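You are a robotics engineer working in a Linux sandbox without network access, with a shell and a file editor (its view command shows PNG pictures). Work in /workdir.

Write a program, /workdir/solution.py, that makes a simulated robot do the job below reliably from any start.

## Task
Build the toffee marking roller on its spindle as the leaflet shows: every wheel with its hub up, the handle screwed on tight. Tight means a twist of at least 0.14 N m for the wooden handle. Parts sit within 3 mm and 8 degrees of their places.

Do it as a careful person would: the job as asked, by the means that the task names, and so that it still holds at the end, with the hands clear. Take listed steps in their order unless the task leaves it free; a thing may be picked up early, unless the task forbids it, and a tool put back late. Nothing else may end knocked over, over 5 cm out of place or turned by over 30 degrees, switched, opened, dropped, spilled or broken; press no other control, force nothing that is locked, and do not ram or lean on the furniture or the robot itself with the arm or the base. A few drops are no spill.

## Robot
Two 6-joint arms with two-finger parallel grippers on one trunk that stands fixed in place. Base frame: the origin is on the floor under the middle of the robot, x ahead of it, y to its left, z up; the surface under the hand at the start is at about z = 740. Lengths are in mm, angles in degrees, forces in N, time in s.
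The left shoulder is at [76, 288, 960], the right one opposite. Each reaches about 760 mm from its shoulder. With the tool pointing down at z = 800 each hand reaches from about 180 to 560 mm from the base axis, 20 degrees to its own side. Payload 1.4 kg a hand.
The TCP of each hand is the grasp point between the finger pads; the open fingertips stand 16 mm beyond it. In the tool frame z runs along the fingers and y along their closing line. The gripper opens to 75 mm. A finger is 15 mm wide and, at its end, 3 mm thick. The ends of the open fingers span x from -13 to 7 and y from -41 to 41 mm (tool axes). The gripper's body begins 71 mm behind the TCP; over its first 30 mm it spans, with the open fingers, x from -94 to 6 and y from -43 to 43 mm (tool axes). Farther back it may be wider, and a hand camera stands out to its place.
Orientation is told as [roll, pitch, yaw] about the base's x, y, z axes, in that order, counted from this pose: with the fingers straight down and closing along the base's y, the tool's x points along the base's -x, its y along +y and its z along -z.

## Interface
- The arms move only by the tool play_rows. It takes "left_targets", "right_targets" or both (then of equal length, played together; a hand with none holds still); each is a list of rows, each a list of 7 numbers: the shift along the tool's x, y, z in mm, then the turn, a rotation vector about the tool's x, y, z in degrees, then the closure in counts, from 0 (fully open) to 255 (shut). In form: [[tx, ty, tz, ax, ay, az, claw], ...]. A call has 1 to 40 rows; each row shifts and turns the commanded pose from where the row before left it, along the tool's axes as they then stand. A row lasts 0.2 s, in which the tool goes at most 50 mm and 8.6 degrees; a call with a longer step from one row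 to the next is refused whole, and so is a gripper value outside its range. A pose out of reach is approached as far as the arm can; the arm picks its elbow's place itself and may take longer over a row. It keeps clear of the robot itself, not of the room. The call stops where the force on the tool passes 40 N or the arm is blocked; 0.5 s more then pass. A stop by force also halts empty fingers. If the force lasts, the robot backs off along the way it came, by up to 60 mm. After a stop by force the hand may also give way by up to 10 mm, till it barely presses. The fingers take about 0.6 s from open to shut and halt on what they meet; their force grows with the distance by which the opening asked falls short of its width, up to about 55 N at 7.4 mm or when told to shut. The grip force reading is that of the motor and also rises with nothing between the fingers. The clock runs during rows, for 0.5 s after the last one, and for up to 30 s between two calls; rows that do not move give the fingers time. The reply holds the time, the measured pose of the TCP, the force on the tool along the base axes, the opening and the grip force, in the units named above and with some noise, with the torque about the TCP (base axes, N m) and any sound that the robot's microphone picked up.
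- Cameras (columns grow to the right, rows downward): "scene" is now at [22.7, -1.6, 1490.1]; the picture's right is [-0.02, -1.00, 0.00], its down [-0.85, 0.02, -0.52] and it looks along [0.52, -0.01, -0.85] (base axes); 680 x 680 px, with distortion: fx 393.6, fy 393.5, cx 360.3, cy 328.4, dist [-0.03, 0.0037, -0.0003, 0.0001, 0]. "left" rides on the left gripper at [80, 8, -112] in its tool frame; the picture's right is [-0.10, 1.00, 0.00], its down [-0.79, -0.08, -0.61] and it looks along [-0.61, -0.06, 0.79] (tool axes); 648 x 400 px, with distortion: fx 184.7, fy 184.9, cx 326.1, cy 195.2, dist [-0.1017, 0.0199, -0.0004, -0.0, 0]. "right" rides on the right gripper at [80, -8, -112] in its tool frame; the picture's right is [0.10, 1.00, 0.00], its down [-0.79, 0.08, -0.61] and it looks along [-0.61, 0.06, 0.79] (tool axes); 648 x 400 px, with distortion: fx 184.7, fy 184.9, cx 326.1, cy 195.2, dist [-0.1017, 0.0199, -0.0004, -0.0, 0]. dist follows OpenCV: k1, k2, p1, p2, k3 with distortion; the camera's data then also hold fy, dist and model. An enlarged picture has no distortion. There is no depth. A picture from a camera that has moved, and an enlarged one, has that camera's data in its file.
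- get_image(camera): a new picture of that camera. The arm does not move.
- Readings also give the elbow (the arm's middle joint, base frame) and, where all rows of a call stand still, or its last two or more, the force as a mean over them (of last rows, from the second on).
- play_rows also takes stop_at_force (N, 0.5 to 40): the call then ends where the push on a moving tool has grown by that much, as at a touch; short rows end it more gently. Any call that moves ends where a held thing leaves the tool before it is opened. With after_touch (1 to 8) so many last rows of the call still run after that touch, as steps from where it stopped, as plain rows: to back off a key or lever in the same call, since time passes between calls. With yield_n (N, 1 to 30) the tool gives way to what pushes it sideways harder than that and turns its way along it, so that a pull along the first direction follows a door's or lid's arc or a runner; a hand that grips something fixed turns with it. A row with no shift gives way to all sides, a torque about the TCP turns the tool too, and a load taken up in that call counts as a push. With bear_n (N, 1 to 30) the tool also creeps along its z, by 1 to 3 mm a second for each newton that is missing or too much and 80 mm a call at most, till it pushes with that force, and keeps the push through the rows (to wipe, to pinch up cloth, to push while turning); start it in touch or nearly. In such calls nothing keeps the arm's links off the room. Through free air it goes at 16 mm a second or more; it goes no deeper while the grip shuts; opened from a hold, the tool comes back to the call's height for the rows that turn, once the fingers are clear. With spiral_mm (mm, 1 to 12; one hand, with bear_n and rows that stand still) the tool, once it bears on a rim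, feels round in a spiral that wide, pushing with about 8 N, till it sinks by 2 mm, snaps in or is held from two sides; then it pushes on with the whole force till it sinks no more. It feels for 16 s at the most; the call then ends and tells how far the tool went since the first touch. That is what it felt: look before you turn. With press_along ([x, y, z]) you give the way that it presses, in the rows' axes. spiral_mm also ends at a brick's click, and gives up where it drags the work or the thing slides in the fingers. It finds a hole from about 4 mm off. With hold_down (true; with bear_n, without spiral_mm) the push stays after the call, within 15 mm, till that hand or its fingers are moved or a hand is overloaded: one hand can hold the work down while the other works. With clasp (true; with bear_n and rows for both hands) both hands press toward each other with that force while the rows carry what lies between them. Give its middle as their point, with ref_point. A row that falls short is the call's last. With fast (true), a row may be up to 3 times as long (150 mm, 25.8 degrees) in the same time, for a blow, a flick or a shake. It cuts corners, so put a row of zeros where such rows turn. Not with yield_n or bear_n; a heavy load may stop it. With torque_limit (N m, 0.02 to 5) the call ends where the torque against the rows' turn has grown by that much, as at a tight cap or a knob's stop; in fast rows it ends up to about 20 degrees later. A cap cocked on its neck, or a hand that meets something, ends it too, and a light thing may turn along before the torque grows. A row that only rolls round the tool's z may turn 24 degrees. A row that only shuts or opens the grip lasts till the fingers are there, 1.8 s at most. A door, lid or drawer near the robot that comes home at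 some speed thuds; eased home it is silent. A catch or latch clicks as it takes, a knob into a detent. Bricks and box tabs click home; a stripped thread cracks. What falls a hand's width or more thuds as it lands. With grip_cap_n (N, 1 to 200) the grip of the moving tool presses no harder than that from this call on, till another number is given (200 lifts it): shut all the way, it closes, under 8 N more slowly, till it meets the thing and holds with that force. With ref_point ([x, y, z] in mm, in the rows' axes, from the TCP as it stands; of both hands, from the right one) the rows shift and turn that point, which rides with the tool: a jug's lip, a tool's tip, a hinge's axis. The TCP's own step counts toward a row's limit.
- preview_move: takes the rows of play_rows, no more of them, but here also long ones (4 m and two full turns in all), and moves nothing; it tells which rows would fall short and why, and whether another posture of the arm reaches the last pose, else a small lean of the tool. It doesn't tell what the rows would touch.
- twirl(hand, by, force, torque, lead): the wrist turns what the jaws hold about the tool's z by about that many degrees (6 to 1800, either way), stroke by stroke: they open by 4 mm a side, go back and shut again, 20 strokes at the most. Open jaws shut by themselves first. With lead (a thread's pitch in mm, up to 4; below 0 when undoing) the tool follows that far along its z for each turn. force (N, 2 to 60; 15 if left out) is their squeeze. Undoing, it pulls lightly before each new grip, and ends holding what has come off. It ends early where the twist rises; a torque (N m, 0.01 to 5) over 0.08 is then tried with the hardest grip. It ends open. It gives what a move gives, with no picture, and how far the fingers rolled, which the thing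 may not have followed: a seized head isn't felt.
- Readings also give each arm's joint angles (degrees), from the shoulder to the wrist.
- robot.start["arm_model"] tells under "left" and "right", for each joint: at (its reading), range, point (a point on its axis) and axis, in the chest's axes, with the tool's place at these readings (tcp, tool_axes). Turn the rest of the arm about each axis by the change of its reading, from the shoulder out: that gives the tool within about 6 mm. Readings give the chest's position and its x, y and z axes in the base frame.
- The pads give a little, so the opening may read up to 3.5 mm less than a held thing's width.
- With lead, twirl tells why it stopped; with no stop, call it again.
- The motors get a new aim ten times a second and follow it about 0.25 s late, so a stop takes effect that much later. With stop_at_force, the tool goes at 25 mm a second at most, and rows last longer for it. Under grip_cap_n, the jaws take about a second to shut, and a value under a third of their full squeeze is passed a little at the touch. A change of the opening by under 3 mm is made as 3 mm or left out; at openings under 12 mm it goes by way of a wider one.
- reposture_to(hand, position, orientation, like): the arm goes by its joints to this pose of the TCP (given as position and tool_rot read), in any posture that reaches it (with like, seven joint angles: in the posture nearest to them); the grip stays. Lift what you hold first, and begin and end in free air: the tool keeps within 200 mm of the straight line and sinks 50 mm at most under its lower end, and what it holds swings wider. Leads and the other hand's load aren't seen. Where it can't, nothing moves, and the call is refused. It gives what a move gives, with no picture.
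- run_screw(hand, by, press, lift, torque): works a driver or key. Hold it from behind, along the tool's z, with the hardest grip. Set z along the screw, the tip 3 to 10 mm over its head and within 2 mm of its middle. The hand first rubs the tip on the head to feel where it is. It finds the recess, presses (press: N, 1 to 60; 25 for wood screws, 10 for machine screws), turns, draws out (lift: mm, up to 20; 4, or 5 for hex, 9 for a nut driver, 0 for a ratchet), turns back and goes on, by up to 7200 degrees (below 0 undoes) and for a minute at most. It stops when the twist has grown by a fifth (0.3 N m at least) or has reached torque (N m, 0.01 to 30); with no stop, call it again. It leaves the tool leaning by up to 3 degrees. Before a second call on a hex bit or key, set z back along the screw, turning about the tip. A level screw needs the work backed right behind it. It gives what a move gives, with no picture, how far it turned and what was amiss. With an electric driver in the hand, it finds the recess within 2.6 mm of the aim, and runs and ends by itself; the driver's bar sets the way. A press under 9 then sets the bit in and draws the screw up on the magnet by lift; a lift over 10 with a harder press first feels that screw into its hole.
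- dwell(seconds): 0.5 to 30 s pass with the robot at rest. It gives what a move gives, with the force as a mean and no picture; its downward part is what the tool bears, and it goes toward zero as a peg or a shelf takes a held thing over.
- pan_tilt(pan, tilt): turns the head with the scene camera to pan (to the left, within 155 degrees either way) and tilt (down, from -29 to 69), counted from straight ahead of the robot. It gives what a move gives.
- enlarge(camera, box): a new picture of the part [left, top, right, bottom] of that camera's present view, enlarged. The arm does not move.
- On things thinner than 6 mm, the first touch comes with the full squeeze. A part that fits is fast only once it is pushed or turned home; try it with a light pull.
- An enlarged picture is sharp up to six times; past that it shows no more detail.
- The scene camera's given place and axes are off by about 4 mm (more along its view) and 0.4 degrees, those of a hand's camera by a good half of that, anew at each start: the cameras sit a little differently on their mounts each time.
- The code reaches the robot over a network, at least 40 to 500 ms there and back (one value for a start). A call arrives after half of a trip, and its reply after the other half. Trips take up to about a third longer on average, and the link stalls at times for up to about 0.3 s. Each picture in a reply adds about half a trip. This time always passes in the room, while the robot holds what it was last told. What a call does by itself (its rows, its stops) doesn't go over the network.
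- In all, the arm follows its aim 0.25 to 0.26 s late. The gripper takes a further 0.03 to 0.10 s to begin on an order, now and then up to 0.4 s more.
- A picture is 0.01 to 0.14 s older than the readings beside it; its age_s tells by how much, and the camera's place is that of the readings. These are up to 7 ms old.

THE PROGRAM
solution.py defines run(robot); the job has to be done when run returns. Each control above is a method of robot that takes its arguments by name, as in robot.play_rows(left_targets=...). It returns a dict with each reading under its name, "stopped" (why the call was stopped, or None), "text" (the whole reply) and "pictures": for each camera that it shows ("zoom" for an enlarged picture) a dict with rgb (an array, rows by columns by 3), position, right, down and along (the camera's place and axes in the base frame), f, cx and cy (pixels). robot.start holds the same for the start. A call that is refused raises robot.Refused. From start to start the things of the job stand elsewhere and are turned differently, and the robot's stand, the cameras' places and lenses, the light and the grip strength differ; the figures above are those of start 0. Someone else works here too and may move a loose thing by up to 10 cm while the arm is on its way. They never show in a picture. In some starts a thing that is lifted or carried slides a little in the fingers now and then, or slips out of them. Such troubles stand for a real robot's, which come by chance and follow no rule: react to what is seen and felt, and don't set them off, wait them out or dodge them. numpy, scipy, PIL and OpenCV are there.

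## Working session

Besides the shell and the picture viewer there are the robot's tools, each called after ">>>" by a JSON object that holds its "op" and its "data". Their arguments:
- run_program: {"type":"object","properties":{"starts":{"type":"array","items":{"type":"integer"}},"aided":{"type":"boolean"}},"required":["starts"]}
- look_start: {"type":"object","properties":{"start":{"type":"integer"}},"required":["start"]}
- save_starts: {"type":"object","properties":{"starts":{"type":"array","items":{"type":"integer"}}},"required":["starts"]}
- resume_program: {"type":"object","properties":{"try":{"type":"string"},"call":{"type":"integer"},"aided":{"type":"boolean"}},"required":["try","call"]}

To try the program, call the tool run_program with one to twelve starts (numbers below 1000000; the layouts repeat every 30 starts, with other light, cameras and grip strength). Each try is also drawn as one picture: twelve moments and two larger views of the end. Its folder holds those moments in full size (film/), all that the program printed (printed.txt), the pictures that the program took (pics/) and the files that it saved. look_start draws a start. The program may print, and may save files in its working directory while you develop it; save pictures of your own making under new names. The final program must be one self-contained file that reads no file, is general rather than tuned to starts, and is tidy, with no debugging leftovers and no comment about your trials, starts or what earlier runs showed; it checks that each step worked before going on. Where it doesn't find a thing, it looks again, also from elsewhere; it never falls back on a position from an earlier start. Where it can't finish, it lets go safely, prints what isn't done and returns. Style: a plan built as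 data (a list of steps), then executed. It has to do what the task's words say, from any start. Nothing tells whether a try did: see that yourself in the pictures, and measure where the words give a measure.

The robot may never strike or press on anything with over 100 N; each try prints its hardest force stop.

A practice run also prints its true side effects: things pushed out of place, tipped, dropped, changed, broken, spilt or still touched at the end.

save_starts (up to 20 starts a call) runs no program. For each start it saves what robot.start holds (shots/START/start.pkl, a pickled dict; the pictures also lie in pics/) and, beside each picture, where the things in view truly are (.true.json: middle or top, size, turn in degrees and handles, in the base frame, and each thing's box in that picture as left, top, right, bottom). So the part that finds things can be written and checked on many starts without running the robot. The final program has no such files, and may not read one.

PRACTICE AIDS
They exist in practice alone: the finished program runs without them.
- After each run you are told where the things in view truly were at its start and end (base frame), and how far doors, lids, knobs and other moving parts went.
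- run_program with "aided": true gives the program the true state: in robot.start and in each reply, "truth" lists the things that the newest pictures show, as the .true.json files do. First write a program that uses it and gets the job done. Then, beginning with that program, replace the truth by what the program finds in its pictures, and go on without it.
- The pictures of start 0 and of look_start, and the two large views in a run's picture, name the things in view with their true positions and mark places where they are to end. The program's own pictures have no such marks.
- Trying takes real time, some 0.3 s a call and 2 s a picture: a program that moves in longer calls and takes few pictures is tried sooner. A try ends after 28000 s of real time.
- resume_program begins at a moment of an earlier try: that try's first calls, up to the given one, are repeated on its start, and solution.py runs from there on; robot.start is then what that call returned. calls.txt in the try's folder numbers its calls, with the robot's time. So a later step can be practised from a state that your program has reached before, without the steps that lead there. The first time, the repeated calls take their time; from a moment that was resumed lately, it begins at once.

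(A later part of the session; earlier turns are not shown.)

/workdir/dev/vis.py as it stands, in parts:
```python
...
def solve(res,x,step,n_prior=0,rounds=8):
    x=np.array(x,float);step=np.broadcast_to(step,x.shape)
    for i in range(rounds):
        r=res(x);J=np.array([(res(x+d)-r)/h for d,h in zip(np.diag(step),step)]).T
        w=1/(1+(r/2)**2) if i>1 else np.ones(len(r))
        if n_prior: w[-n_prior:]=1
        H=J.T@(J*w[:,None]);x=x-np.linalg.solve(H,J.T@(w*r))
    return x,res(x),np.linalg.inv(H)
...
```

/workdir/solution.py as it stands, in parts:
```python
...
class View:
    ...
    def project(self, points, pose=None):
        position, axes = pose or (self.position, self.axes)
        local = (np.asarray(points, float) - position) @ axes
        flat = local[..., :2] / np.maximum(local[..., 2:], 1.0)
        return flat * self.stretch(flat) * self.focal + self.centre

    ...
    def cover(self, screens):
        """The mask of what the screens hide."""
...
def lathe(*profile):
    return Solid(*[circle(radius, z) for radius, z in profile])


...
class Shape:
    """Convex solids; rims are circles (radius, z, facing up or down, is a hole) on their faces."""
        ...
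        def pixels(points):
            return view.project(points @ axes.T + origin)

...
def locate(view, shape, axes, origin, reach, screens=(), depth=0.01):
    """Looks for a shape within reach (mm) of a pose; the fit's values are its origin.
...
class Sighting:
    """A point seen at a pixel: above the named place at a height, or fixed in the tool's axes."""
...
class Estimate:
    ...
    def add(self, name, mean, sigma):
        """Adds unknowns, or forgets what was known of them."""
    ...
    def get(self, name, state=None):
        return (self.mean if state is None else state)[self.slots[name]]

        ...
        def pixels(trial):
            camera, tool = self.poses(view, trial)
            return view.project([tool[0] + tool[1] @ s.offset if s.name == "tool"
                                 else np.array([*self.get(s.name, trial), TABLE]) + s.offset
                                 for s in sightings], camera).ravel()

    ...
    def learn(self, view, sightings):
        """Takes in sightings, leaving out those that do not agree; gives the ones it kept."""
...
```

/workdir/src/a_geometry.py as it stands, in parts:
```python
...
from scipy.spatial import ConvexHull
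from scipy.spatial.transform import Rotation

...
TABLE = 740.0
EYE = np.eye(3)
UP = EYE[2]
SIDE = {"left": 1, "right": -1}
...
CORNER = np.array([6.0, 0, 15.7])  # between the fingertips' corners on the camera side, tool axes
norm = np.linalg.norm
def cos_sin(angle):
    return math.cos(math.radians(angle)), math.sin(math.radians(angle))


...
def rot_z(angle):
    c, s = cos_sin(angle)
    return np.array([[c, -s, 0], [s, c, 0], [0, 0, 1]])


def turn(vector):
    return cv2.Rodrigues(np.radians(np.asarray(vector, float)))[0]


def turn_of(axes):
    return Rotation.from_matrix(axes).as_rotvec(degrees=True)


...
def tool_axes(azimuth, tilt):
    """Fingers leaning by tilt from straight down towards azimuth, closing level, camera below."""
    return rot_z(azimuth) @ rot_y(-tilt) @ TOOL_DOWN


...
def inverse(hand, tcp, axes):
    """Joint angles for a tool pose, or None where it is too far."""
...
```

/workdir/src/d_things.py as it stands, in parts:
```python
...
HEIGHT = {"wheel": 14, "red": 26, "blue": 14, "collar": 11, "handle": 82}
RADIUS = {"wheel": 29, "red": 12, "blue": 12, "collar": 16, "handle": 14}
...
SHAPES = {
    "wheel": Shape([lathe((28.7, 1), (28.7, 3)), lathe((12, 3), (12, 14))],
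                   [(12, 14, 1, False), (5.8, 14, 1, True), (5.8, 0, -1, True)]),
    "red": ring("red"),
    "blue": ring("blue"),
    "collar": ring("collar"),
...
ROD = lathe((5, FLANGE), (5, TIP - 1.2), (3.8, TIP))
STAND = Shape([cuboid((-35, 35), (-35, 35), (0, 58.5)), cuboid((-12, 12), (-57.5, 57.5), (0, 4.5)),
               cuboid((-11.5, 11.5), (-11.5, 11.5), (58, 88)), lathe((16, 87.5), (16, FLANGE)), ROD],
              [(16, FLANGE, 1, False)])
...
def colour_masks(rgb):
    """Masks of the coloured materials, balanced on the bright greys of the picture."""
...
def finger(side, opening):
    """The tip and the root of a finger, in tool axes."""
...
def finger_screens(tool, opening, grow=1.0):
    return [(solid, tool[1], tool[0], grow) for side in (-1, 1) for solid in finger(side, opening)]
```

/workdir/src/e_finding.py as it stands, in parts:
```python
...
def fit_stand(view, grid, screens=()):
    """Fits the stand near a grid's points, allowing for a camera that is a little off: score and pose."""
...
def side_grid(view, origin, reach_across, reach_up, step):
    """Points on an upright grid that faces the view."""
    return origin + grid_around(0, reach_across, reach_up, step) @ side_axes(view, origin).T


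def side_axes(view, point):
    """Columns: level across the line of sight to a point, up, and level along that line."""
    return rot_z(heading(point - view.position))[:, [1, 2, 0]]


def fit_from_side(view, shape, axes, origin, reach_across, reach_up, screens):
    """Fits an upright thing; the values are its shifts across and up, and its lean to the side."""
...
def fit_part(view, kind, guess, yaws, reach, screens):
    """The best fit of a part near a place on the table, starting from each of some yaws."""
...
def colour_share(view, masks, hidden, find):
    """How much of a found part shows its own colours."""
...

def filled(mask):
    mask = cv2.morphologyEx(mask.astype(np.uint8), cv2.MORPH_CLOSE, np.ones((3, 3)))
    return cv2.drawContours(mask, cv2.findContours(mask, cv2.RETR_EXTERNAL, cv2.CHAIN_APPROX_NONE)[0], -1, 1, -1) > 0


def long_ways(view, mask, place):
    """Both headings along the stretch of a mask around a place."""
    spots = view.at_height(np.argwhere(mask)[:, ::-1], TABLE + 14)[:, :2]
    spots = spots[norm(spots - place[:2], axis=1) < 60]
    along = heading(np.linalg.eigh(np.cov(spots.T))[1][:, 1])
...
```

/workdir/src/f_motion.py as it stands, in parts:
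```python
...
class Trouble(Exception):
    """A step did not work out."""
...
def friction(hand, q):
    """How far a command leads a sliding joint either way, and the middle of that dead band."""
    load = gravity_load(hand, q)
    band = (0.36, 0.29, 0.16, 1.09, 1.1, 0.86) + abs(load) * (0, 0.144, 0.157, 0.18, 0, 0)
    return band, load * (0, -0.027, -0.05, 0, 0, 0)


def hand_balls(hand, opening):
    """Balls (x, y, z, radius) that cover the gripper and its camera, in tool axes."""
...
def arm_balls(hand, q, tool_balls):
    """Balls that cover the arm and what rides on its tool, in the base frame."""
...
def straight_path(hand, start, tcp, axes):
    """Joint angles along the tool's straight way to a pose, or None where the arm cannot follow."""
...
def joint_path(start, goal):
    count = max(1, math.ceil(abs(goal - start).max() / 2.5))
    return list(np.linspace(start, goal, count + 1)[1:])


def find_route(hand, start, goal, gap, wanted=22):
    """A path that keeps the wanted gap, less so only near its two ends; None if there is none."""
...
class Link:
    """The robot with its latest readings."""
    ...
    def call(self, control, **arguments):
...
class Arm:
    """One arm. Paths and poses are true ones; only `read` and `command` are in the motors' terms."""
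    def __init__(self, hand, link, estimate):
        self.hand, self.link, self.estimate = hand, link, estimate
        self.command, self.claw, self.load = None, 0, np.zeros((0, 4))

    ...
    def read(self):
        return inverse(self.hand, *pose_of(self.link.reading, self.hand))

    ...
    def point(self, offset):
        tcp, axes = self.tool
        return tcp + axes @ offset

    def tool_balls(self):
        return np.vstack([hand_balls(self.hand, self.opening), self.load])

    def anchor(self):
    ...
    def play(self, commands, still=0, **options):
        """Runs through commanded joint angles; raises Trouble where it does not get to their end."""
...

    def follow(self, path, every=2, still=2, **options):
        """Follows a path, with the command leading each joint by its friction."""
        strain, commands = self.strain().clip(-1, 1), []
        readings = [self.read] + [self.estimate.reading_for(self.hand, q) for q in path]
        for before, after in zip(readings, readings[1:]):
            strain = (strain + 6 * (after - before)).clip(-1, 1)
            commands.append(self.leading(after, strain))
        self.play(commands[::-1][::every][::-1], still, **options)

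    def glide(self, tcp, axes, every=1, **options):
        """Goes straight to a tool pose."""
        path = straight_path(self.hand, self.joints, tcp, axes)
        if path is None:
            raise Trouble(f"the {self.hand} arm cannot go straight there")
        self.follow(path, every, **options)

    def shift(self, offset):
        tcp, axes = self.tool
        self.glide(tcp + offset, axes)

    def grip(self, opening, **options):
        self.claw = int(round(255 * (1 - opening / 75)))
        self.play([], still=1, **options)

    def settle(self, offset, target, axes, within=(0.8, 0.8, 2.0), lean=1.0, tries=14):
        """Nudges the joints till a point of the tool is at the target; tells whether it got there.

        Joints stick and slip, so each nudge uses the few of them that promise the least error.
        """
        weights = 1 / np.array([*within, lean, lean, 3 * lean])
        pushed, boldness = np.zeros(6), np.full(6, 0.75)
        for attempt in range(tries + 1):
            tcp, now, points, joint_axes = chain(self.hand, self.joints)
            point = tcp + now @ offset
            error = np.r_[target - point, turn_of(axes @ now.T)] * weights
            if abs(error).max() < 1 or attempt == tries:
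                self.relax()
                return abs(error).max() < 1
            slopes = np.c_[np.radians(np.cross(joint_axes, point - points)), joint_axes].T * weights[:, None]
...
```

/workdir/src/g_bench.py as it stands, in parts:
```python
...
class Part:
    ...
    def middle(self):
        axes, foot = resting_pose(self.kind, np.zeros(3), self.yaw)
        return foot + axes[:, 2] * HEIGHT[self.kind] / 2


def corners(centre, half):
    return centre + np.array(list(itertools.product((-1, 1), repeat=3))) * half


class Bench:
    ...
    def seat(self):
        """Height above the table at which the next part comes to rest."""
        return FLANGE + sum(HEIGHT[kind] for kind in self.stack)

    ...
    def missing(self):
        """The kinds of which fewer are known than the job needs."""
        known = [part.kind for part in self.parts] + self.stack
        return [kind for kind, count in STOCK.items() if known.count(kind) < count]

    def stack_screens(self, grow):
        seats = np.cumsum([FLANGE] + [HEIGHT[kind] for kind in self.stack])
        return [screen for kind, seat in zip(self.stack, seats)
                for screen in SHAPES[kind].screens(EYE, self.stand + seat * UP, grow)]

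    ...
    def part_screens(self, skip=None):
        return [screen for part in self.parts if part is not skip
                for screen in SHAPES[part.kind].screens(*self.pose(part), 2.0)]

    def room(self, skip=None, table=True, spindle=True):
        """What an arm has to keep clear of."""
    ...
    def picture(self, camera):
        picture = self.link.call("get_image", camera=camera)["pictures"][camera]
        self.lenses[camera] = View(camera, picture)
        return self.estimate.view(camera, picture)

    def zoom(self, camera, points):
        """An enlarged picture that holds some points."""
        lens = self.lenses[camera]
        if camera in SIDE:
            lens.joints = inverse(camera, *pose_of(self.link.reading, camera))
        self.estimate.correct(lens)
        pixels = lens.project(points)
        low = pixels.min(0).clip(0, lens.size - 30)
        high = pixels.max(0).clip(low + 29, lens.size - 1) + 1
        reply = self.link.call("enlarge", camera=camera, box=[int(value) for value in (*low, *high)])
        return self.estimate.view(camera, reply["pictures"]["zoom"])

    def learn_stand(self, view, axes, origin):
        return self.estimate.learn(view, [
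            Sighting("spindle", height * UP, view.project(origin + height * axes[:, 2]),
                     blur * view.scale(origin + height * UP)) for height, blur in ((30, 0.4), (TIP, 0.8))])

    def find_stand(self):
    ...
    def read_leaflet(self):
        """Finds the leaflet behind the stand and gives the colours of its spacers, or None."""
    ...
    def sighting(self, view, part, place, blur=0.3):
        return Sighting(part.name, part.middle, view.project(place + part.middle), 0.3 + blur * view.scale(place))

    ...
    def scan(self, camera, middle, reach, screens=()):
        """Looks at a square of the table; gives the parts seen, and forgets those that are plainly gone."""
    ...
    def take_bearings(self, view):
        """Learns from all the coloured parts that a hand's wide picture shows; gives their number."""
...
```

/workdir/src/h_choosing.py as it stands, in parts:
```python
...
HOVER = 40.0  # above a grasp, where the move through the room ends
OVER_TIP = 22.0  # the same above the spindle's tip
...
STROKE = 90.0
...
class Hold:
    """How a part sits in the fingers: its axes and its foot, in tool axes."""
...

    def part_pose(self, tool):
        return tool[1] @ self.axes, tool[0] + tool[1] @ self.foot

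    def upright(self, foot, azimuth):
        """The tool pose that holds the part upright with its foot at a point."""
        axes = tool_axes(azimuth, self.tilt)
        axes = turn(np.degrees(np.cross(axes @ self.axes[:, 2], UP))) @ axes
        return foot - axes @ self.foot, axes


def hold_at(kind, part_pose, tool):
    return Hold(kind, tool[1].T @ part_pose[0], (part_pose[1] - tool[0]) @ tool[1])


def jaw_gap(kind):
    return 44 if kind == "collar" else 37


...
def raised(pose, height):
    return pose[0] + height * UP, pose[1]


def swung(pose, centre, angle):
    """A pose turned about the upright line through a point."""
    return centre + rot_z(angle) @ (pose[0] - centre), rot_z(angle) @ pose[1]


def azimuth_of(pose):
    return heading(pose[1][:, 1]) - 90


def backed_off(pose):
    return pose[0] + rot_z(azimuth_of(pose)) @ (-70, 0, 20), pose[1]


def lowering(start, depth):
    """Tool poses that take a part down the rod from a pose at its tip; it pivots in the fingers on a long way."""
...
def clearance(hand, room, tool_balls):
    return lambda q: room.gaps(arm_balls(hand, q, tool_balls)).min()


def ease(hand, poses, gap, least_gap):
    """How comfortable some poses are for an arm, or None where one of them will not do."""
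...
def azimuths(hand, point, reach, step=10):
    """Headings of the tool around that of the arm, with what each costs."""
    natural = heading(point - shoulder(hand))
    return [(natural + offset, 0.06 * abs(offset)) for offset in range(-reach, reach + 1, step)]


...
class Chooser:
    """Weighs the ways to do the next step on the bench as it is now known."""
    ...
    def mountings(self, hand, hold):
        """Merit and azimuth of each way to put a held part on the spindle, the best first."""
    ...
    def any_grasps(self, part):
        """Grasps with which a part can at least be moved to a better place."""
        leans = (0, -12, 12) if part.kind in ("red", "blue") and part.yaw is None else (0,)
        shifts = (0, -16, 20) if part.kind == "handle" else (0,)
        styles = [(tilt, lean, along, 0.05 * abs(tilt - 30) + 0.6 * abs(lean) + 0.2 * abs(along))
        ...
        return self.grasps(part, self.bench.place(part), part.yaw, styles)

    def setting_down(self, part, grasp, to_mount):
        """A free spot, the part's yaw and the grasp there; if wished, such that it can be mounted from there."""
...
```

```bash
cd /workdir; python3 - <<'E'
s=open('src/f_motion.py').read()
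s=s.replace("self.command, self.claw, self.load = None, 0, np.zeros((0, 4))","self.command, self.claw, self.hold = None, 0, None")
s=s.replace('''        return np.vstack([hand_balls(self.hand, self.opening), self.load])
''','''        balls = hand_balls(self.hand, self.opening)
        return np.vstack([balls, self.hold.balls]) if self.hold else balls

    def fingers(self, grow=1.0):
        return finger_screens(self.tool, self.opening, grow)
''')
s=s.replace('''    def follow(self, path, every=2, still=2, **options):
        """Follows a path, with the command leading each joint by its friction."""''','''    def follow(self, path, every=1):
        """Follows a path, slowly near its ends, with the command leading each joint by its friction."""''')
s=s.replace('''        self.play(commands[::-1][::every][::-1], still, **options)

    def glide(self, tcp, axes, every=1, **options):
        """Goes straight to a tool pose."""
        path = straight_path(self.hand, self.joints, tcp, axes)
        if path is None:
            raise Trouble(f"the {self.hand} arm cannot go straight there")
        self.follow(path, every, **options)

    def shift(self, offset):
        tcp, axes = self.tool
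        self.glide(tcp + offset, axes)
''','''        self.play([command for index, command in enumerate(commands)
                   if index % every == 0 or not 2 < index < len(commands) - 4], still=2)

    def glide(self, *poses):
        """Goes straight from one tool pose to the next."""
        path = [self.joints]
        for pose in poses:
            leg = straight_path(self.hand, path[-1], *pose)
            if leg is None:
                raise Trouble(f"the {self.hand} arm cannot go straight there")
            path += leg
        self.follow(path[1:])
''')
s=s.replace('''    def settle(self, offset, target, axes, within=(0.8, 0.8, 2.0), lean=1.0, tries=14):
        """Nudges the joints till a point of the tool is at the target; tells whether it got there.
''','''    def settle(self, pose, offset, within, lean=1.0, tries=14):
        """Nudges the joints towards a tool pose till a point of the tool is in place; tells whether it is.
''')
s=s.replace('''        weights = 1 / np.array([*within, lean, lean, 3 * lean])
''','''        target, axes = pose[0] + pose[1] @ offset, pose[1]
        weights = 1 / np.array([*within, lean, lean, 3 * lean])
''')
open('src/f_motion.py','w').write(s)
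s=open('src/g_bench.py').read()
s=s.replace('''        low = pixels.min(0).clip(0, lens.size - 30)
        high = pixels.max(0).clip(low + 29, lens.size - 1) + 1
''','''        low, high = pixels.min(0).clip(0, lens.size), pixels.max(0).clip(0, lens.size)
        size = np.maximum(high - low, lens.size / 5.5)
        low = ((low + high - size) / 2).clip(0, lens.size - size)
        high = low + size
''')
open('src/g_bench.py','w').write(s)
s=open('src/h_choosing.py').read()
s+='''
    def vantage(self, hand, target, height, gap, liking):
        """A tool pose whose camera looks at a point from the side and a height above it, or None."""
        ways, offset = [], self.bench.estimate.mounts[hand][0]
        for (azimuth, cost), distance, tilt in itertools.product(azimuths(hand, target, 90), (230, 270, 310), (45, 62)):
            axes = tool_axes(azimuth, tilt)
            pose = target + rot_z(azimuth) @ (-distance, 0, height) - axes @ offset, axes
            if (merit := ease(hand, [pose], gap, 24)) is not None:
                ways.append((merit - cost - 0.05 * distance + liking(azimuth), pose))
        return max(ways, key=lambda way: way[0])[1] if ways else None
'''
open('src/h_choosing.py','w').write(s)
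E
cat > src/i_builder.py <<'E'
# ---------------------------------------------------------------------------------------------
# The skills
# ---------------------------------------------------------------------------------------------

NAMES = {"wheel": "marking wheel", "red": "long red spacer", "blue": "short blue spacer",
         "collar": "steel collar", "handle": "wooden handle"}
WIDTH = {"wheel": 24, "red": 24, "blue": 24, "collar": 32, "handle": 24}  # where they are gripped
HEAD_POSES = [(0, 55), (8, 48), (-8, 60)]
CALIBRATION_POSES = [  # of the left tool from the stand, mirrored for the right: x, y, z, azimuth, tilt
    (-110, 230, 160, -15, 0), (-150, 240, 110, -45, 35), (-60, 150, 130, 10, 35), (-20, 250, 110, -70, 30),
    (-130, 120, 170, -10, 45), (0, 200, 150, -25, 20), (-40, 280, 170, -50, 45)]
PIVOT_GRIP, SCREW_GRIP, FULL_GRIP = 8, 18, 200
TIGHT = 0.3  # N m as read; the leaflet's 0.14 with room for the friction of the joints


class Builder:
    def __init__(self, robot):
        self.link, self.estimate = Link(robot), Estimate(robot.start)
        self.bench = Bench(self.link, self.estimate)
        self.arms = {hand: Arm(hand, self.link, self.estimate) for hand in SIDE}
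        self.spacers = []

    # ----- getting about

    def other(self, arm):
        return self.arms["left" if arm.hand == "right" else "right"]

    def apart(self, arm, others=()):
        """The gap of an arm to the other one, as that stands and at further joint angles."""
        other, tool_balls = self.other(arm), arm.tool_balls()
        theirs = np.vstack([arm_balls(other.hand, q, other.tool_balls()) for q in (other.joints, *others)])

        def gap(q):
            ours = arm_balls(arm.hand, q, tool_balls)
            return (cdist(ours[:, :3], theirs[:, :3]) - ours[:, 3:] - theirs[:, 3]).min() - 5

        return gap

    def gap(self, arm, others=()):
        to_room, to_arm = clearance(arm.hand, self.bench.room(), arm.tool_balls()), self.apart(arm, others)
        return lambda q: min(to_room(q), to_arm(q))

    def go(self, arm, pose, then=None):
        """Takes an arm through the room to a pose; an idle other arm makes way if it has to."""
        goals, other = [inverse(arm.hand, *goal) for goal in (pose, then or pose)], self.other(arm)
        if min(map(margin, goals)) < 2:
            raise Trouble(f"the {arm.hand} arm does not reach there")
        if abs(goals[0] - arm.joints).max() < 2:
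            return
        path = min(map(self.apart(arm), goals)) > 18 and find_route(arm.hand, arm.joints, goals[0], self.gap(arm))
        if not path and not other.hold and not self.parked(other):
            self.park(other)
            path = find_route(arm.hand, arm.joints, goals[0], self.gap(arm))
        if not path:
            raise Trouble(f"there is no free way for the {arm.hand} arm")
        arm.follow(path, every=3)

    @staticmethod
    def parking_pose(arm):
        return np.array([260, 230 * SIDE[arm.hand], 1230]), tool_axes(0, 65)

    def parked(self, arm):
        return norm(arm.tool[0] - self.parking_pose(arm)[0]) < 50

    def park(self, arm):
        if not self.parked(arm):
            path = find_route(arm.hand, arm.joints, inverse(arm.hand, *self.parking_pose(arm)), self.gap(arm))
            if path is None:
                raise Trouble(f"there is no free way back for the {arm.hand} arm")
            arm.follow(path, every=3)

    def raise_arms(self):
        """Gets both arms out of the head's view, upward first since the table is not yet known."""
        for arm in self.arms.values():
            start = arm.joints
            rise = straight_path(arm.hand, start, *raised(arm.tool, max(0, 1000 - arm.tool[0][2]))) or [start]
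            arm.follow(rise + joint_path(rise[-1], inverse(arm.hand, *self.parking_pose(arm))), every=3)

    def clear_hands(self):
        for arm in sorted(self.arms.values(), key=lambda arm: norm(arm.tool[0] - self.bench.tip), reverse=True):
            self.park(arm)

    # ----- looking

    def find_stand_and_leaflet(self):
        for pan, tilt in HEAD_POSES:
            self.link.call("pan_tilt", pan=pan, tilt=tilt)
            if self.bench.find_stand() and (spacers := self.bench.read_leaflet()):
                self.spacers = spacers
                return
        raise Trouble("the stand or the leaflet was not found")

    def survey(self):
        """Looks over the table with the head, and more closely if something is missing."""
        self.clear_hands()
        for side in (1, -1):
            self.bench.scan("scene", self.bench.stand + (40, 205 * side, 0), 270)
        for x, y in itertools.product((150, -110), (0, 270, -270)):
            if self.bench.missing():
                self.bench.scan("scene", self.bench.stand + (x, y, 0), 165)

    def search(self):
        """Looks behind the stand with the hands' cameras for what the head does not see."""
        for arm, x in itertools.product(self.arms.values(), (130, 270)):
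            if self.bench.missing():
                spot = self.bench.stand + (x, 0, 0)
                pose = Chooser(self.bench).vantage(arm.hand, spot, 170, self.gap(arm), lambda azimuth: abs(azimuth) / 3)
                if pose:
                    arm.grip(75)
                    self.go(arm, pose)
                    self.bench.scan(arm.hand, spot, 100, arm.fingers(3))

    def learn_fingers(self, arm):
        """Finds where the hand's camera sits from how it sees the open fingertips."""
        view = self.bench.zoom(arm.hand, [arm.point((6, y, z)) for y in (-62, 62) for z in (30, -10)])
        (tcp, axes), sightings = view.tool, []
        for side in (-1, 1):
            tip, root = finger(side, arm.opening)
            fit = locate(view, Shape([tip]), axes, tcp, 9, [(root, axes, tcp, 1.0)])
            corner = CORNER + (0, side * (arm.opening / 2 + 0.5), 0)
            if fit.score > 0.4:
                sightings.append(Sighting("tool", corner, view.project(fit.values + axes @ corner), 0.6))
        return len(self.estimate.learn(view, sightings)) == 2

    def learn_spindle(self, arm):
        """Ties the arm to the spindle by a look at the whole stand from beside its tip."""
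        bench = self.bench
        pose = Chooser(bench).vantage(arm.hand, bench.tip, 10, self.gap(arm), lambda azimuth: 0)
        if pose:
            self.go(arm, pose)
            view = bench.zoom(arm.hand, corners(bench.stand + 140 * UP, (40, 40, 145)))
            grid = side_grid(view, bench.stand, 12, 12, 1.0)
            score, seen = fit_stand(view, grid, arm.fingers(3) + bench.part_screens())
            return score > 0.4 and len(bench.learn_stand(view, *seen)) == 2
        return False

    def calibrate(self, hand):
        """Learns the errors of an arm and its camera by looking at the parts from several poses."""
        arm, side, fingers_known, good_views = self.arms[hand], SIDE[hand], False, 0
        arm.grip(75)
        for x, y, z, azimuth, tilt in CALIBRATION_POSES:
            pose = self.bench.stand + (x, side * y, z), tool_axes(side * azimuth, tilt)
            if good_views < 5 and ease(hand, [pose], self.gap(arm), 30) is not None:
                self.go(arm, pose)
                fingers_known = fingers_known or self.learn_fingers(arm)
                good_views += self.bench.take_bearings(self.bench.picture(hand)) >= 2
        spindle_known = self.learn_spindle(arm)
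        self.park(arm)
        if not fingers_known or good_views + spindle_known < 2:
            raise Trouble(f"the {hand} arm could not be calibrated")

    def look_at(self, arm, part):
        """Checks with the hand's camera that a part is where it was, and learns from the sight."""
        bench = self.bench
        place, size = bench.place(part), max(RADIUS[part.kind], HEIGHT[part.kind] / 2)
        view = bench.zoom(arm.hand, corners(place + part.middle, (size + 8, size + 8, 20)))
        screens = arm.fingers() + bench.part_screens(skip=part) + STAND.screens(EYE, bench.stand, 2)
        yaws = [None] if part.yaw is None else part.yaw + np.arange(-3, 4, 1.5)
        find = fit_part(view, part.kind, place, yaws, 10, screens)
        if not looks_right(view, find, screens):
            bench.parts.remove(part)
            raise Trouble(f"the {NAMES[part.kind]} is no longer where it was")
        part.yaw = find.yaw
        if not self.estimate.learn(view, [bench.sighting(view, part, find.place, 0.15)]):
            self.estimate.add(part.name, find.place[:2], (10, 10))
            self.estimate.learn(view, [bench.sighting(view, part, find.place, 0.15)])

    # ----- taking and setting down

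    def check_hold(self, arm):
        if abs(arm.opening - WIDTH[arm.hold.kind]) > 5.5:
            raise Trouble(f"the {NAMES[arm.hold.kind]} is not in the fingers")

    def pick(self, part, grasp):
        arm, bench = self.arms[grasp.hand], self.bench

        def pose(height):
            return raised(grasp.pose(bench.place(part), part.yaw), height)

        arm.grip(jaw_gap(part.kind), grip_cap_n=FULL_GRIP)
        self.go(arm, pose(HOVER), then=pose(0))
        self.look_at(arm, part)
        arm.glide(pose(16))
        self.look_at(arm, part)
        arm.settle(pose(4), grasp.pinch, (2, 2, 2.5), 1.2)
        for _ in range(3):
            arm.settle(pose(0), grasp.pinch, (1.5, 1.5, 1.6), 1.2)
            self.look_at(arm, part)
            if abs(arm.point(grasp.pinch) - pose(0)[0] - pose(0)[1] @ grasp.pinch).max() < 2.6:
                break
        else:
            raise Trouble(f"the fingers did not get around the {NAMES[part.kind]}")
        arm.grip(0)
        hold = grasp.hold(bench.place(part), part.yaw) if grasp.lean else hold_at(part.kind, bench.pose(part), arm.tool)
        arm.hold = hold.centred()
        bench.parts.remove(part)
        self.check_hold(arm)
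        arm.glide(raised(arm.tool, HOVER))
        self.check_hold(arm)

    def set_down(self, part, grasp, to_mount):
        """Puts the held part on a free spot of the table."""
        arm, way = self.arms[grasp.hand], Chooser(self.bench).setting_down(part, grasp, to_mount)
        if way is None:
            raise Trouble(f"there is no free spot for the {NAMES[part.kind]}")
        spot, part.yaw, there = way
        pose = there.pose(spot, part.yaw)
        self.go(arm, raised(pose, HOVER), then=pose)
        self.check_hold(arm)
        arm.glide(raised(pose, 10))
        arm.settle(raised(pose, 1.5), there.pinch, (4, 4, 1.6), 1.5, 8)
        self.let_go(arm, 50)
        self.estimate.add(part.name, spot[:2], (10, 10))
        self.bench.parts.append(part)
        arm.glide(raised(arm.tool, HOVER))

    def let_go(self, arm, opening):
        arm.grip(opening, grip_cap_n=FULL_GRIP)
        arm.hold = None

    def fetch(self, kind):
        """Takes a part so that it can be mounted, moving it to a better place first if need be."""
        bench = self.bench
        for _ in range(3):
            if not any(part.kind == kind for part in bench.parts):
                self.survey()
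                self.search()
            chooser, parts = Chooser(bench), [part for part in bench.parts if part.kind == kind]
            if not parts:
                raise Trouble(f"no {NAMES[kind]} was found")
            direct = [(part, grasp) for part in parts for grasp in chooser.direct(part, bench.place(part), part.yaw)]
            ways = direct or [(part, grasp) for part in parts for grasp in chooser.any_grasps(part)]
            if not ways:
                raise Trouble(f"no hand gets at the {NAMES[kind]}")
            part, grasp = max(ways, key=lambda way: way[1].merit)
            self.pick(part, grasp)
            if direct:
                return part, grasp
            self.set_down(part, grasp, to_mount=True)
            self.survey()
        raise Trouble(f"the {NAMES[kind]} could not be brought within reach")

    # ----- mounting

    def post_watcher(self, arm, azimuth):
        """Brings the other hand's camera to look at the tip from across; gives the hands that can look."""
        watcher, tip, chooser = self.other(arm), self.bench.tip, Chooser(self.bench)
        poses = lowering(arm.hold.upright(tip, azimuth), chooser.depth)
        later = [q for pose in (*poses, backed_off(poses[-1])) if (q := inverse(arm.hand, *pose)) is not None]
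        watcher.grip(75)
        pose = chooser.vantage(watcher.hand, tip, 45, self.gap(watcher, later),
                               lambda its: 40 * abs(cos_sin(its - azimuth)[1]))
        if pose is None:
            self.park(watcher)
            return [arm.hand]
        self.go(watcher, pose)
        return [arm.hand, watcher.hand]

    def sight_mismatch(self, camera, arm):
        """From one camera: the level axes of its view, and the fits of the held part and of the rod."""
        bench, kind = self.bench, arm.hold.kind
        axes, foot = arm.hold.part_pose(arm.tool)
        reach = RADIUS[kind] + 6
        view = bench.zoom(camera, [*corners(foot + HEIGHT[kind] / 2 * UP, (reach, reach, HEIGHT[kind] / 2 + 6)),
                                   bench.tip - 45 * UP])
        fingers = arm.fingers(1.0 if camera == arm.hand else 2.5) + self.other(arm).fingers(3)
        held = fit_from_side(view, SHAPES[kind], axes, foot, 7, 9, fingers)
        foot = foot + side_axes(view, foot)[:, :2] @ held.values[:2]
        screens = fingers + SHAPES[kind].screens(axes, foot, 2) + bench.stack_screens(2)
        return side_axes(view, bench.tip), held, fit_from_side(view, UPPER_ROD, EYE, bench.tip, 7, 0, screens)

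    def find_aim(self, arm, cameras):
        """The point to which the held part's foot has to go to meet the rod; corrects the hold by the way."""
        hold, tool = arm.hold, arm.tool
        axes, foot = hold.part_pose(tool)
        rows, shifts, leans, sunk = [], [], [], 0.0
        for camera in cameras:
            frame, held, rod = self.sight_mismatch(camera, arm)
            if held.score > 0.3 and rod.score > 0.4:
                rows.append(frame[:, 0])
                shifts.append(rod.values[0] - held.values[0])
                leans.append(held.values[2] - rod.values[2])
                sunk += held.values[1] * (camera == arm.hand)
        if not rows:
            raise Trouble(f"the {NAMES[hold.kind]} and the rod were not seen together")
        rows = np.array(rows)
        shift, lean = (np.linalg.solve(rows.T @ rows + doubt * EYE, rows.T @ seen)
                       for seen, doubt in ((shifts, 0.005), (leans, 0.3)))
        arm.hold = hold_at(hold.kind, (turn(np.cross(UP, lean)) @ axes, foot + sunk * UP), tool)
        return self.bench.tip + shift

    def engage(self, arm, azimuth):
        """Brings the held part onto the spindle's tip; gives the point at which it met it."""
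        self.go(arm, arm.hold.upright(self.bench.tip + OVER_TIP * UP, azimuth))
        self.check_hold(arm)
        cameras = self.post_watcher(arm, azimuth)
        aim = self.find_aim(arm, cameras)
        arm.glide(arm.hold.upright(aim + 10 * UP, azimuth))
        for _ in range(4):
            arm.settle(arm.hold.upright(aim + 6 * UP, azimuth), arm.hold.foot, (0.7, 0.7, 2))
            aim = self.find_aim(arm, cameras)
            if norm((arm.point(arm.hold.foot) - aim)[:2]) < 1.2:
                break
        else:
            raise Trouble(f"the {NAMES[arm.hold.kind]} did not line up with the rod")
        arm.settle(arm.hold.upright(aim - 5 * UP, azimuth), arm.hold.foot, (1, 1, 3), tries=4)
        self.check_hold(arm)
        return aim

    def seen_on_spindle(self, camera, kind, height):
        """Whether a hand's camera shows a part on the spindle with its foot at a height."""
        bench, arm = self.bench, self.arms[camera]
        foot, reach = bench.stand + height * UP, RADIUS[kind] + 8
        view = bench.zoom(camera, corners(foot + HEIGHT[kind] / 2 * UP, (reach, reach, HEIGHT[kind] / 2 + 12)))
        screens = arm.fingers(2) + Shape([ROD]).screens(EYE, bench.stand)
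        fit = fit_from_side(view, SHAPES[kind], EYE, foot, 7, 10, screens)
        return fit.score > 0.3 and abs(fit.values[1]) < 5

    def slide_on(self, arm, aim, azimuth):
        """Takes the part down the rod and lets it go just above its seat."""
        kind, poses = arm.hold.kind, lowering(arm.hold.upright(aim, azimuth), Chooser(self.bench).depth)
        arm.glide(poses[0])
        if poses[1:]:
            arm.grip(0, grip_cap_n=PIVOT_GRIP)
            arm.glide(*poses[1:])
        self.let_go(arm, 50)
        arm.glide(backed_off(arm.tool))
        if not self.seen_on_spindle(arm.hand, kind, self.bench.seat):
            raise Trouble(f"the {NAMES[kind]} is not seen on its seat")

    def screw_on(self, arm, aim, azimuth):
        """Screws the handle on stroke by stroke, with a grip so light that it cams open when it is tight."""
        self.park(self.other(arm))
        arm.glide(arm.hold.upright(aim - 12 * UP, azimuth))
        start = raised(arm.hold.upright(aim, azimuth), arm.point(arm.hold.foot)[2] - aim[2])
        arm.grip(0, grip_cap_n=SCREW_GRIP)
        for _ in range(32):
            closed = arm.opening
            for angle in np.arange(30, STROKE + 1, 30):
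                arm.glide(*[swung(start, aim, back - angle) for back in (20, 10, 0)])
                if arm.opening > closed + 1.5 and abs(self.link.reading[arm.hand + "_ft_torque"][2]) > TIGHT:
                    self.let_go(arm, 55)
                    arm.glide(backed_off(arm.tool))
                    if not self.seen_on_spindle(arm.hand, "handle", self.bench.seat):
                        raise Trouble("the handle is not seen down on the collar")
                    return
            arm.grip(48)
            arm.glide(*[swung(start, aim, -angle) for angle in np.arange(STROKE - 10, -1, -10)])
            arm.grip(0)
            self.check_hold(arm)
        raise Trouble("the handle did not get tight")

    def mount(self, kind):
        part, grasp = self.fetch(kind)
        arm = self.arms[grasp.hand]
        ways = Chooser(self.bench).mountings(arm.hand, arm.hold)
        if not ways:
            raise Trouble(f"the {NAMES[kind]} cannot be mounted as it is held")
        azimuth = ways[0][1]
        aim = self.engage(arm, azimuth)
        (self.screw_on if kind == "handle" else self.slide_on)(arm, aim, azimuth)
        self.bench.stack.append(kind)

    def recover(self):
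        for arm in self.arms.values():
            if arm.hold:
                self.let_go(arm, 50)
            if arm.tool[0][2] < TABLE + 60:
                arm.glide(raised(arm.tool, HOVER))
        self.survey()
E
python3 - <<'E'
s=open('/workdir/src/a_geometry.py').read()
s=s.replace("from scipy.spatial.transform","from scipy.spatial.distance import cdist\nfrom scipy.spatial.transform");open('/workdir/src/a_geometry.py','w').write(s)
s=open('/workdir/src/d_things.py').read()
s=s.replace("STAND = Shape(","UPPER_ROD = Shape([lathe((5, -150), (5, -1.2), (3.8, 0))])  # from its tip\nSTAND = Shape(");open('/workdir/src/d_things.py','w').write(s)
s=open('/workdir/src/h_choosing.py').read()
s=s.replace('''    def part_pose(self, tool):''','''    def centred(self):
        """The hold once the closing fingers have squared the part and pushed it to their middle."""
        axes = turn(np.degrees(np.cross(self.axes[:, 2], self.axes[:, 2] * (1, 0, 1)))) @ self.axes
        return Hold(self.kind, axes, self.foot * (1, 0, 1))

    def part_pose(self, tool):''');open('/workdir/src/h_choosing.py','w').write(s)
s=open('/workdir/src/e_finding.py').read()
s=s.replace('''def filled(mask):
    mask = cv2.morphologyEx(mask.astype(np.uint8), cv2.MORPH_CLOSE, np.ones((3, 3)))
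    return cv2.drawContours(mask, cv2.findContours(mask, cv2.RETR_EXTERNAL, cv2.CHAIN_APPROX_NONE)[0], -1, 1, -1) > 0
''','''def filled(mask):
    mask = cv2.morphologyEx(mask.astype(np.uint8), cv2.MORPH_CLOSE, np.ones((3, 3)))
    return cv2.drawContours(mask, cv2.findContours(mask, cv2.RETR_EXTERNAL, cv2.CHAIN_APPROX_NONE)[0], -1, 1, -1) > 0


def looks_right(view, find, screens):
    masks = {kind: filled(mask) for kind, mask in colour_masks(view.rgb).items()}
    return find.score > 0.3 and colour_share(view, masks, view.cover(screens), find) > 0.5
''');open('/workdir/src/e_finding.py','w').write(s)
E
cat > dev/x0.py <<'E'
import pickle,time as _time,traceback,sys as _sys
np.set_printoptions(precision=1,suppress=True,linewidth=200)
LOG=[];NPIC=[0];TRUTH=[None];_out=open('trace.txt','w');EV=[]
def T(*a): print(f'[{len(LOG)}]',*a,file=_out,flush=True)
_call=Link.call
def _logged(self,control,**k):
    r=_call(self,control,**k)
    LOG.append((control,k,{a:b for a,b in r.items() if a not in('pictures','text')},list(r.get('pictures',{}))))
    if r.get('pictures'): TRUTH[0]=r.get('truth')
    if r.get('stopped') or 'heard' in r or 'out of reach' in r['text']: T('   !!',control,r.get('stopped'),r.get('heard'),[a for a in r if 'reach' in a])
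    return r
Link.call=_logged
def save():
    pickle.dump(LOG,open('log.pkl','wb'));pickle.dump(EV,open('ev.pkl','wb'))
def _wrap(owner,name,after=None,before=None):
    f=owner[name] if isinstance(owner,dict) else getattr(owner,name)
    def g(*a,**k):
        if before: before(*a,**k)
        try: r=f(*a,**k)
        except Trouble as e:
            if not hasattr(e,'told'): e.told=1;T('  TROUBLE in',name,e)
            raise
        if after: after(r,*a,**k)
        return r
    if isinstance(owner,dict): owner[name]=g
    else: setattr(owner,name,g)
def _near(kind,P):
    c=[t for t in TRUTH[0] or [] if kind in t['name'] and 'leaflet' not in t['name']]
    return min(c,key=lambda t:norm(np.array(t['centre'])-P)) if c else None
def _vs(v): return dict(n=len(LOG),camera=v.camera,position=v.position,axes=v.axes)
def _scr(s): return [(x.points,a,o,g) for x,a,o,g in s]
_G=globals();LAST={}
def _side(r,view,shape,axes,origin,ra,ru,screens):
    nm=[k for k,v in SHAPES.items() if v is shape] or ['rod'];EV.append(('side',_vs(view),nm[0],axes,origin,ra,ru,_scr(screens),r.values,r.score))
    T('      side',view.camera,nm[0],r.values,f'score {r.score:.2f} seen {r.seen:.2f}')
_wrap(_G,'fit_from_side',_side)
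def _lr(r,view,find,screens):
    EV.append(('look',_vs(view),find.kind,find.place,find.yaw,_scr(screens),find.score));LAST['look']=find
_wrap(_G,'looks_right',_lr)
_wrap(_G,'fit_stand',lambda r,v,g,*a:T('  stand',v.camera,f'{r[0]:.2f}',r[1][1],turn_of(r[1][0])))
_wrap(Bench,'take_bearings',lambda r,*a:T('  bearings',r))
_wrap(Bench,'scan',lambda r,s,cam,*a:T('  scan',cam,[p.name for p in r],'missing',s.missing()))
_wrap(Builder,'learn_fingers',lambda r,s,a:T('  fingers',a.hand,r,s.estimate.get((a.hand,'camera'))))
_wrap(Builder,'look_at',lambda r,s,a,p:T('    look',p.name,f"{LAST['look'].score:.2f}",'fit-pred',LAST['look'].place-LAST['pl'],'corner-place',a.point(CORNER)-s.bench.place(p),p.yaw or ''),lambda s,a,p:LAST.update(pl=s.bench.place(p)))
_wrap(Builder,'pick',lambda r,s,p,g:T('    picked',s.arms[g.hand].opening,s.arms[g.hand].hold.foot,round(s.arms[g.hand].hold.tilt,1)),lambda s,p,g:T('  pick',p.name,s.bench.place(p),g.hand,f'az {g.azimuth:.0f} tilt {g.tilt} lean {g.lean} along {g.along:.0f} merit {g.merit:.0f}'))
_wrap(Builder,'set_down',lambda r,s,p,*a,**k:T('  set down',s.bench.place(p),p.yaw))
def _aim(r,s,a,cams):
    h=a.hold;ax,foot=h.part_pose(a.tool);t=_near(h.kind,foot);sp=_near('spindle',s.bench.tip)
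    T('    aim',r-s.bench.tip,'foot-aim',foot-r,'tilt',round(h.tilt,1),*(('TRUE',np.array(t['centre'])-(*sp['centre'][:2],1010+HEIGHT[h.kind]/2),t['tilt']) if t and sp else()))
_wrap(Builder,'find_aim',_aim)
_wrap(Arm,'settle',lambda r,a,pose,off,*x,**k:T('      settle',r,len(LOG)-LAST['n'],a.point(off)-pose[0]-pose[1]@off,a.link.reading[a.hand+'_ft_force']),lambda *a,**k:LAST.update(n=len(LOG)))
_wrap(Builder,'post_watcher',lambda r,s,a,az:T('    watcher',r,round(az),round(azimuth_of(s.other(a).tool)),s.other(a).tool[0]-s.bench.tip))
_wrap(Builder,'mount',lambda r,s,k:T('  DONE',k,s.link.reading['time']),lambda s,k:T('MOUNT',k))
for _n in('go','park','engage','slide_on','screw_on','calibrate','fetch','check_hold'): _wrap(Builder,_n)
E
cat > dev/y2.py <<'E'
def run(robot):
    try:
        b=Builder(robot);b.raise_arms();b.find_stand_and_leaflet();b.survey()
        for h in SIDE: b.calibrate(h)
        b.search()
        for k in 'wheel red wheel blue wheel blue wheel red wheel collar handle'.split():
            for i in range(3):
                try: b.mount(k);break
                except Trouble as e:
                    print(e)
                    if any(a.hold for a in b.arms.values()) or 'seat' in str(e): return
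                    b.recover()
        b.clear_hands()
    finally: save()
E
cd dev; python3 mk.py x0.py y2.py; python3 -m pyflakes ../solution.py 2>&1 | head
```

```text
python3.13: No module named pyflakes
```

>>> {"op": "run_program", "data": {"starts": [0], "aided": true}}

```text
start 0: the program ran to its end; ended at 986 s after 582 calls; force stops 0; side effects: none; picture: runs/019_start0/film.png
truly, at the start (base frame, mm): brass marking wheel middle [404.0, 76.0, 747.0], turned -44.0 degrees; long red spacer middle [369.0, -265.0, 753.0], turned -95.0 degrees; brass marking wheel middle [341.0, 189.0, 747.0], turned 127.0 degrees; short blue spacer middle [625.0, -231.0, 747.0], turned -19.0 degrees; brass marking wheel middle [516.0, -238.0, 747.0], turned -44.0 degrees; short blue spacer middle [527.0, 52.0, 747.0], turned -118.0 degrees; brass marking wheel middle [565.0, 231.0, 747.0], turned 149.0 degrees; long red spacer middle [440.0, -137.0, 753.0], turned -33.0 degrees; brass marking wheel middle [624.0, 86.0, 747.0], turned 55.0 degrees; steel collar middle [699.0, -186.0, 745.0], turned -147.0 degrees; wooden handle middle [351.0, -159.0, 752.0], turned 133.0 degrees; roller spindle middle [530.0, -50.0, 881.0], turned -90.0 degrees
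truly, at the end (base frame, mm): brass marking wheel middle [530.0, -50.0, 881.0], turned -68.0 degrees; long red spacer middle [530.0, -50.0, 957.0], turned -117.0 degrees; brass marking wheel middle [530.0, -50.0, 841.0], turned 96.0 degrees; short blue spacer middle [530.0, -50.0, 895.0], turned -23.0 degrees; brass marking wheel middle [530.0, -50.0, 909.0], turned -47.0 degrees; short blue spacer middle [530.0, -50.0, 923.0], turned -100.0 degrees; brass marking wheel middle [530.0, -50.0, 937.0], turned 114.0 degrees; long red spacer middle [530.0, -50.0, 861.0], turned -47.0 degrees; brass marking wheel middle [530.0, -50.0, 977.0], turned 35.0 degrees; steel collar middle [530.0, -50.0, 989.0], turned -128.0 degrees; wooden handle middle [530.0, -50.0, 1037.0], turned -110.0 degrees
```

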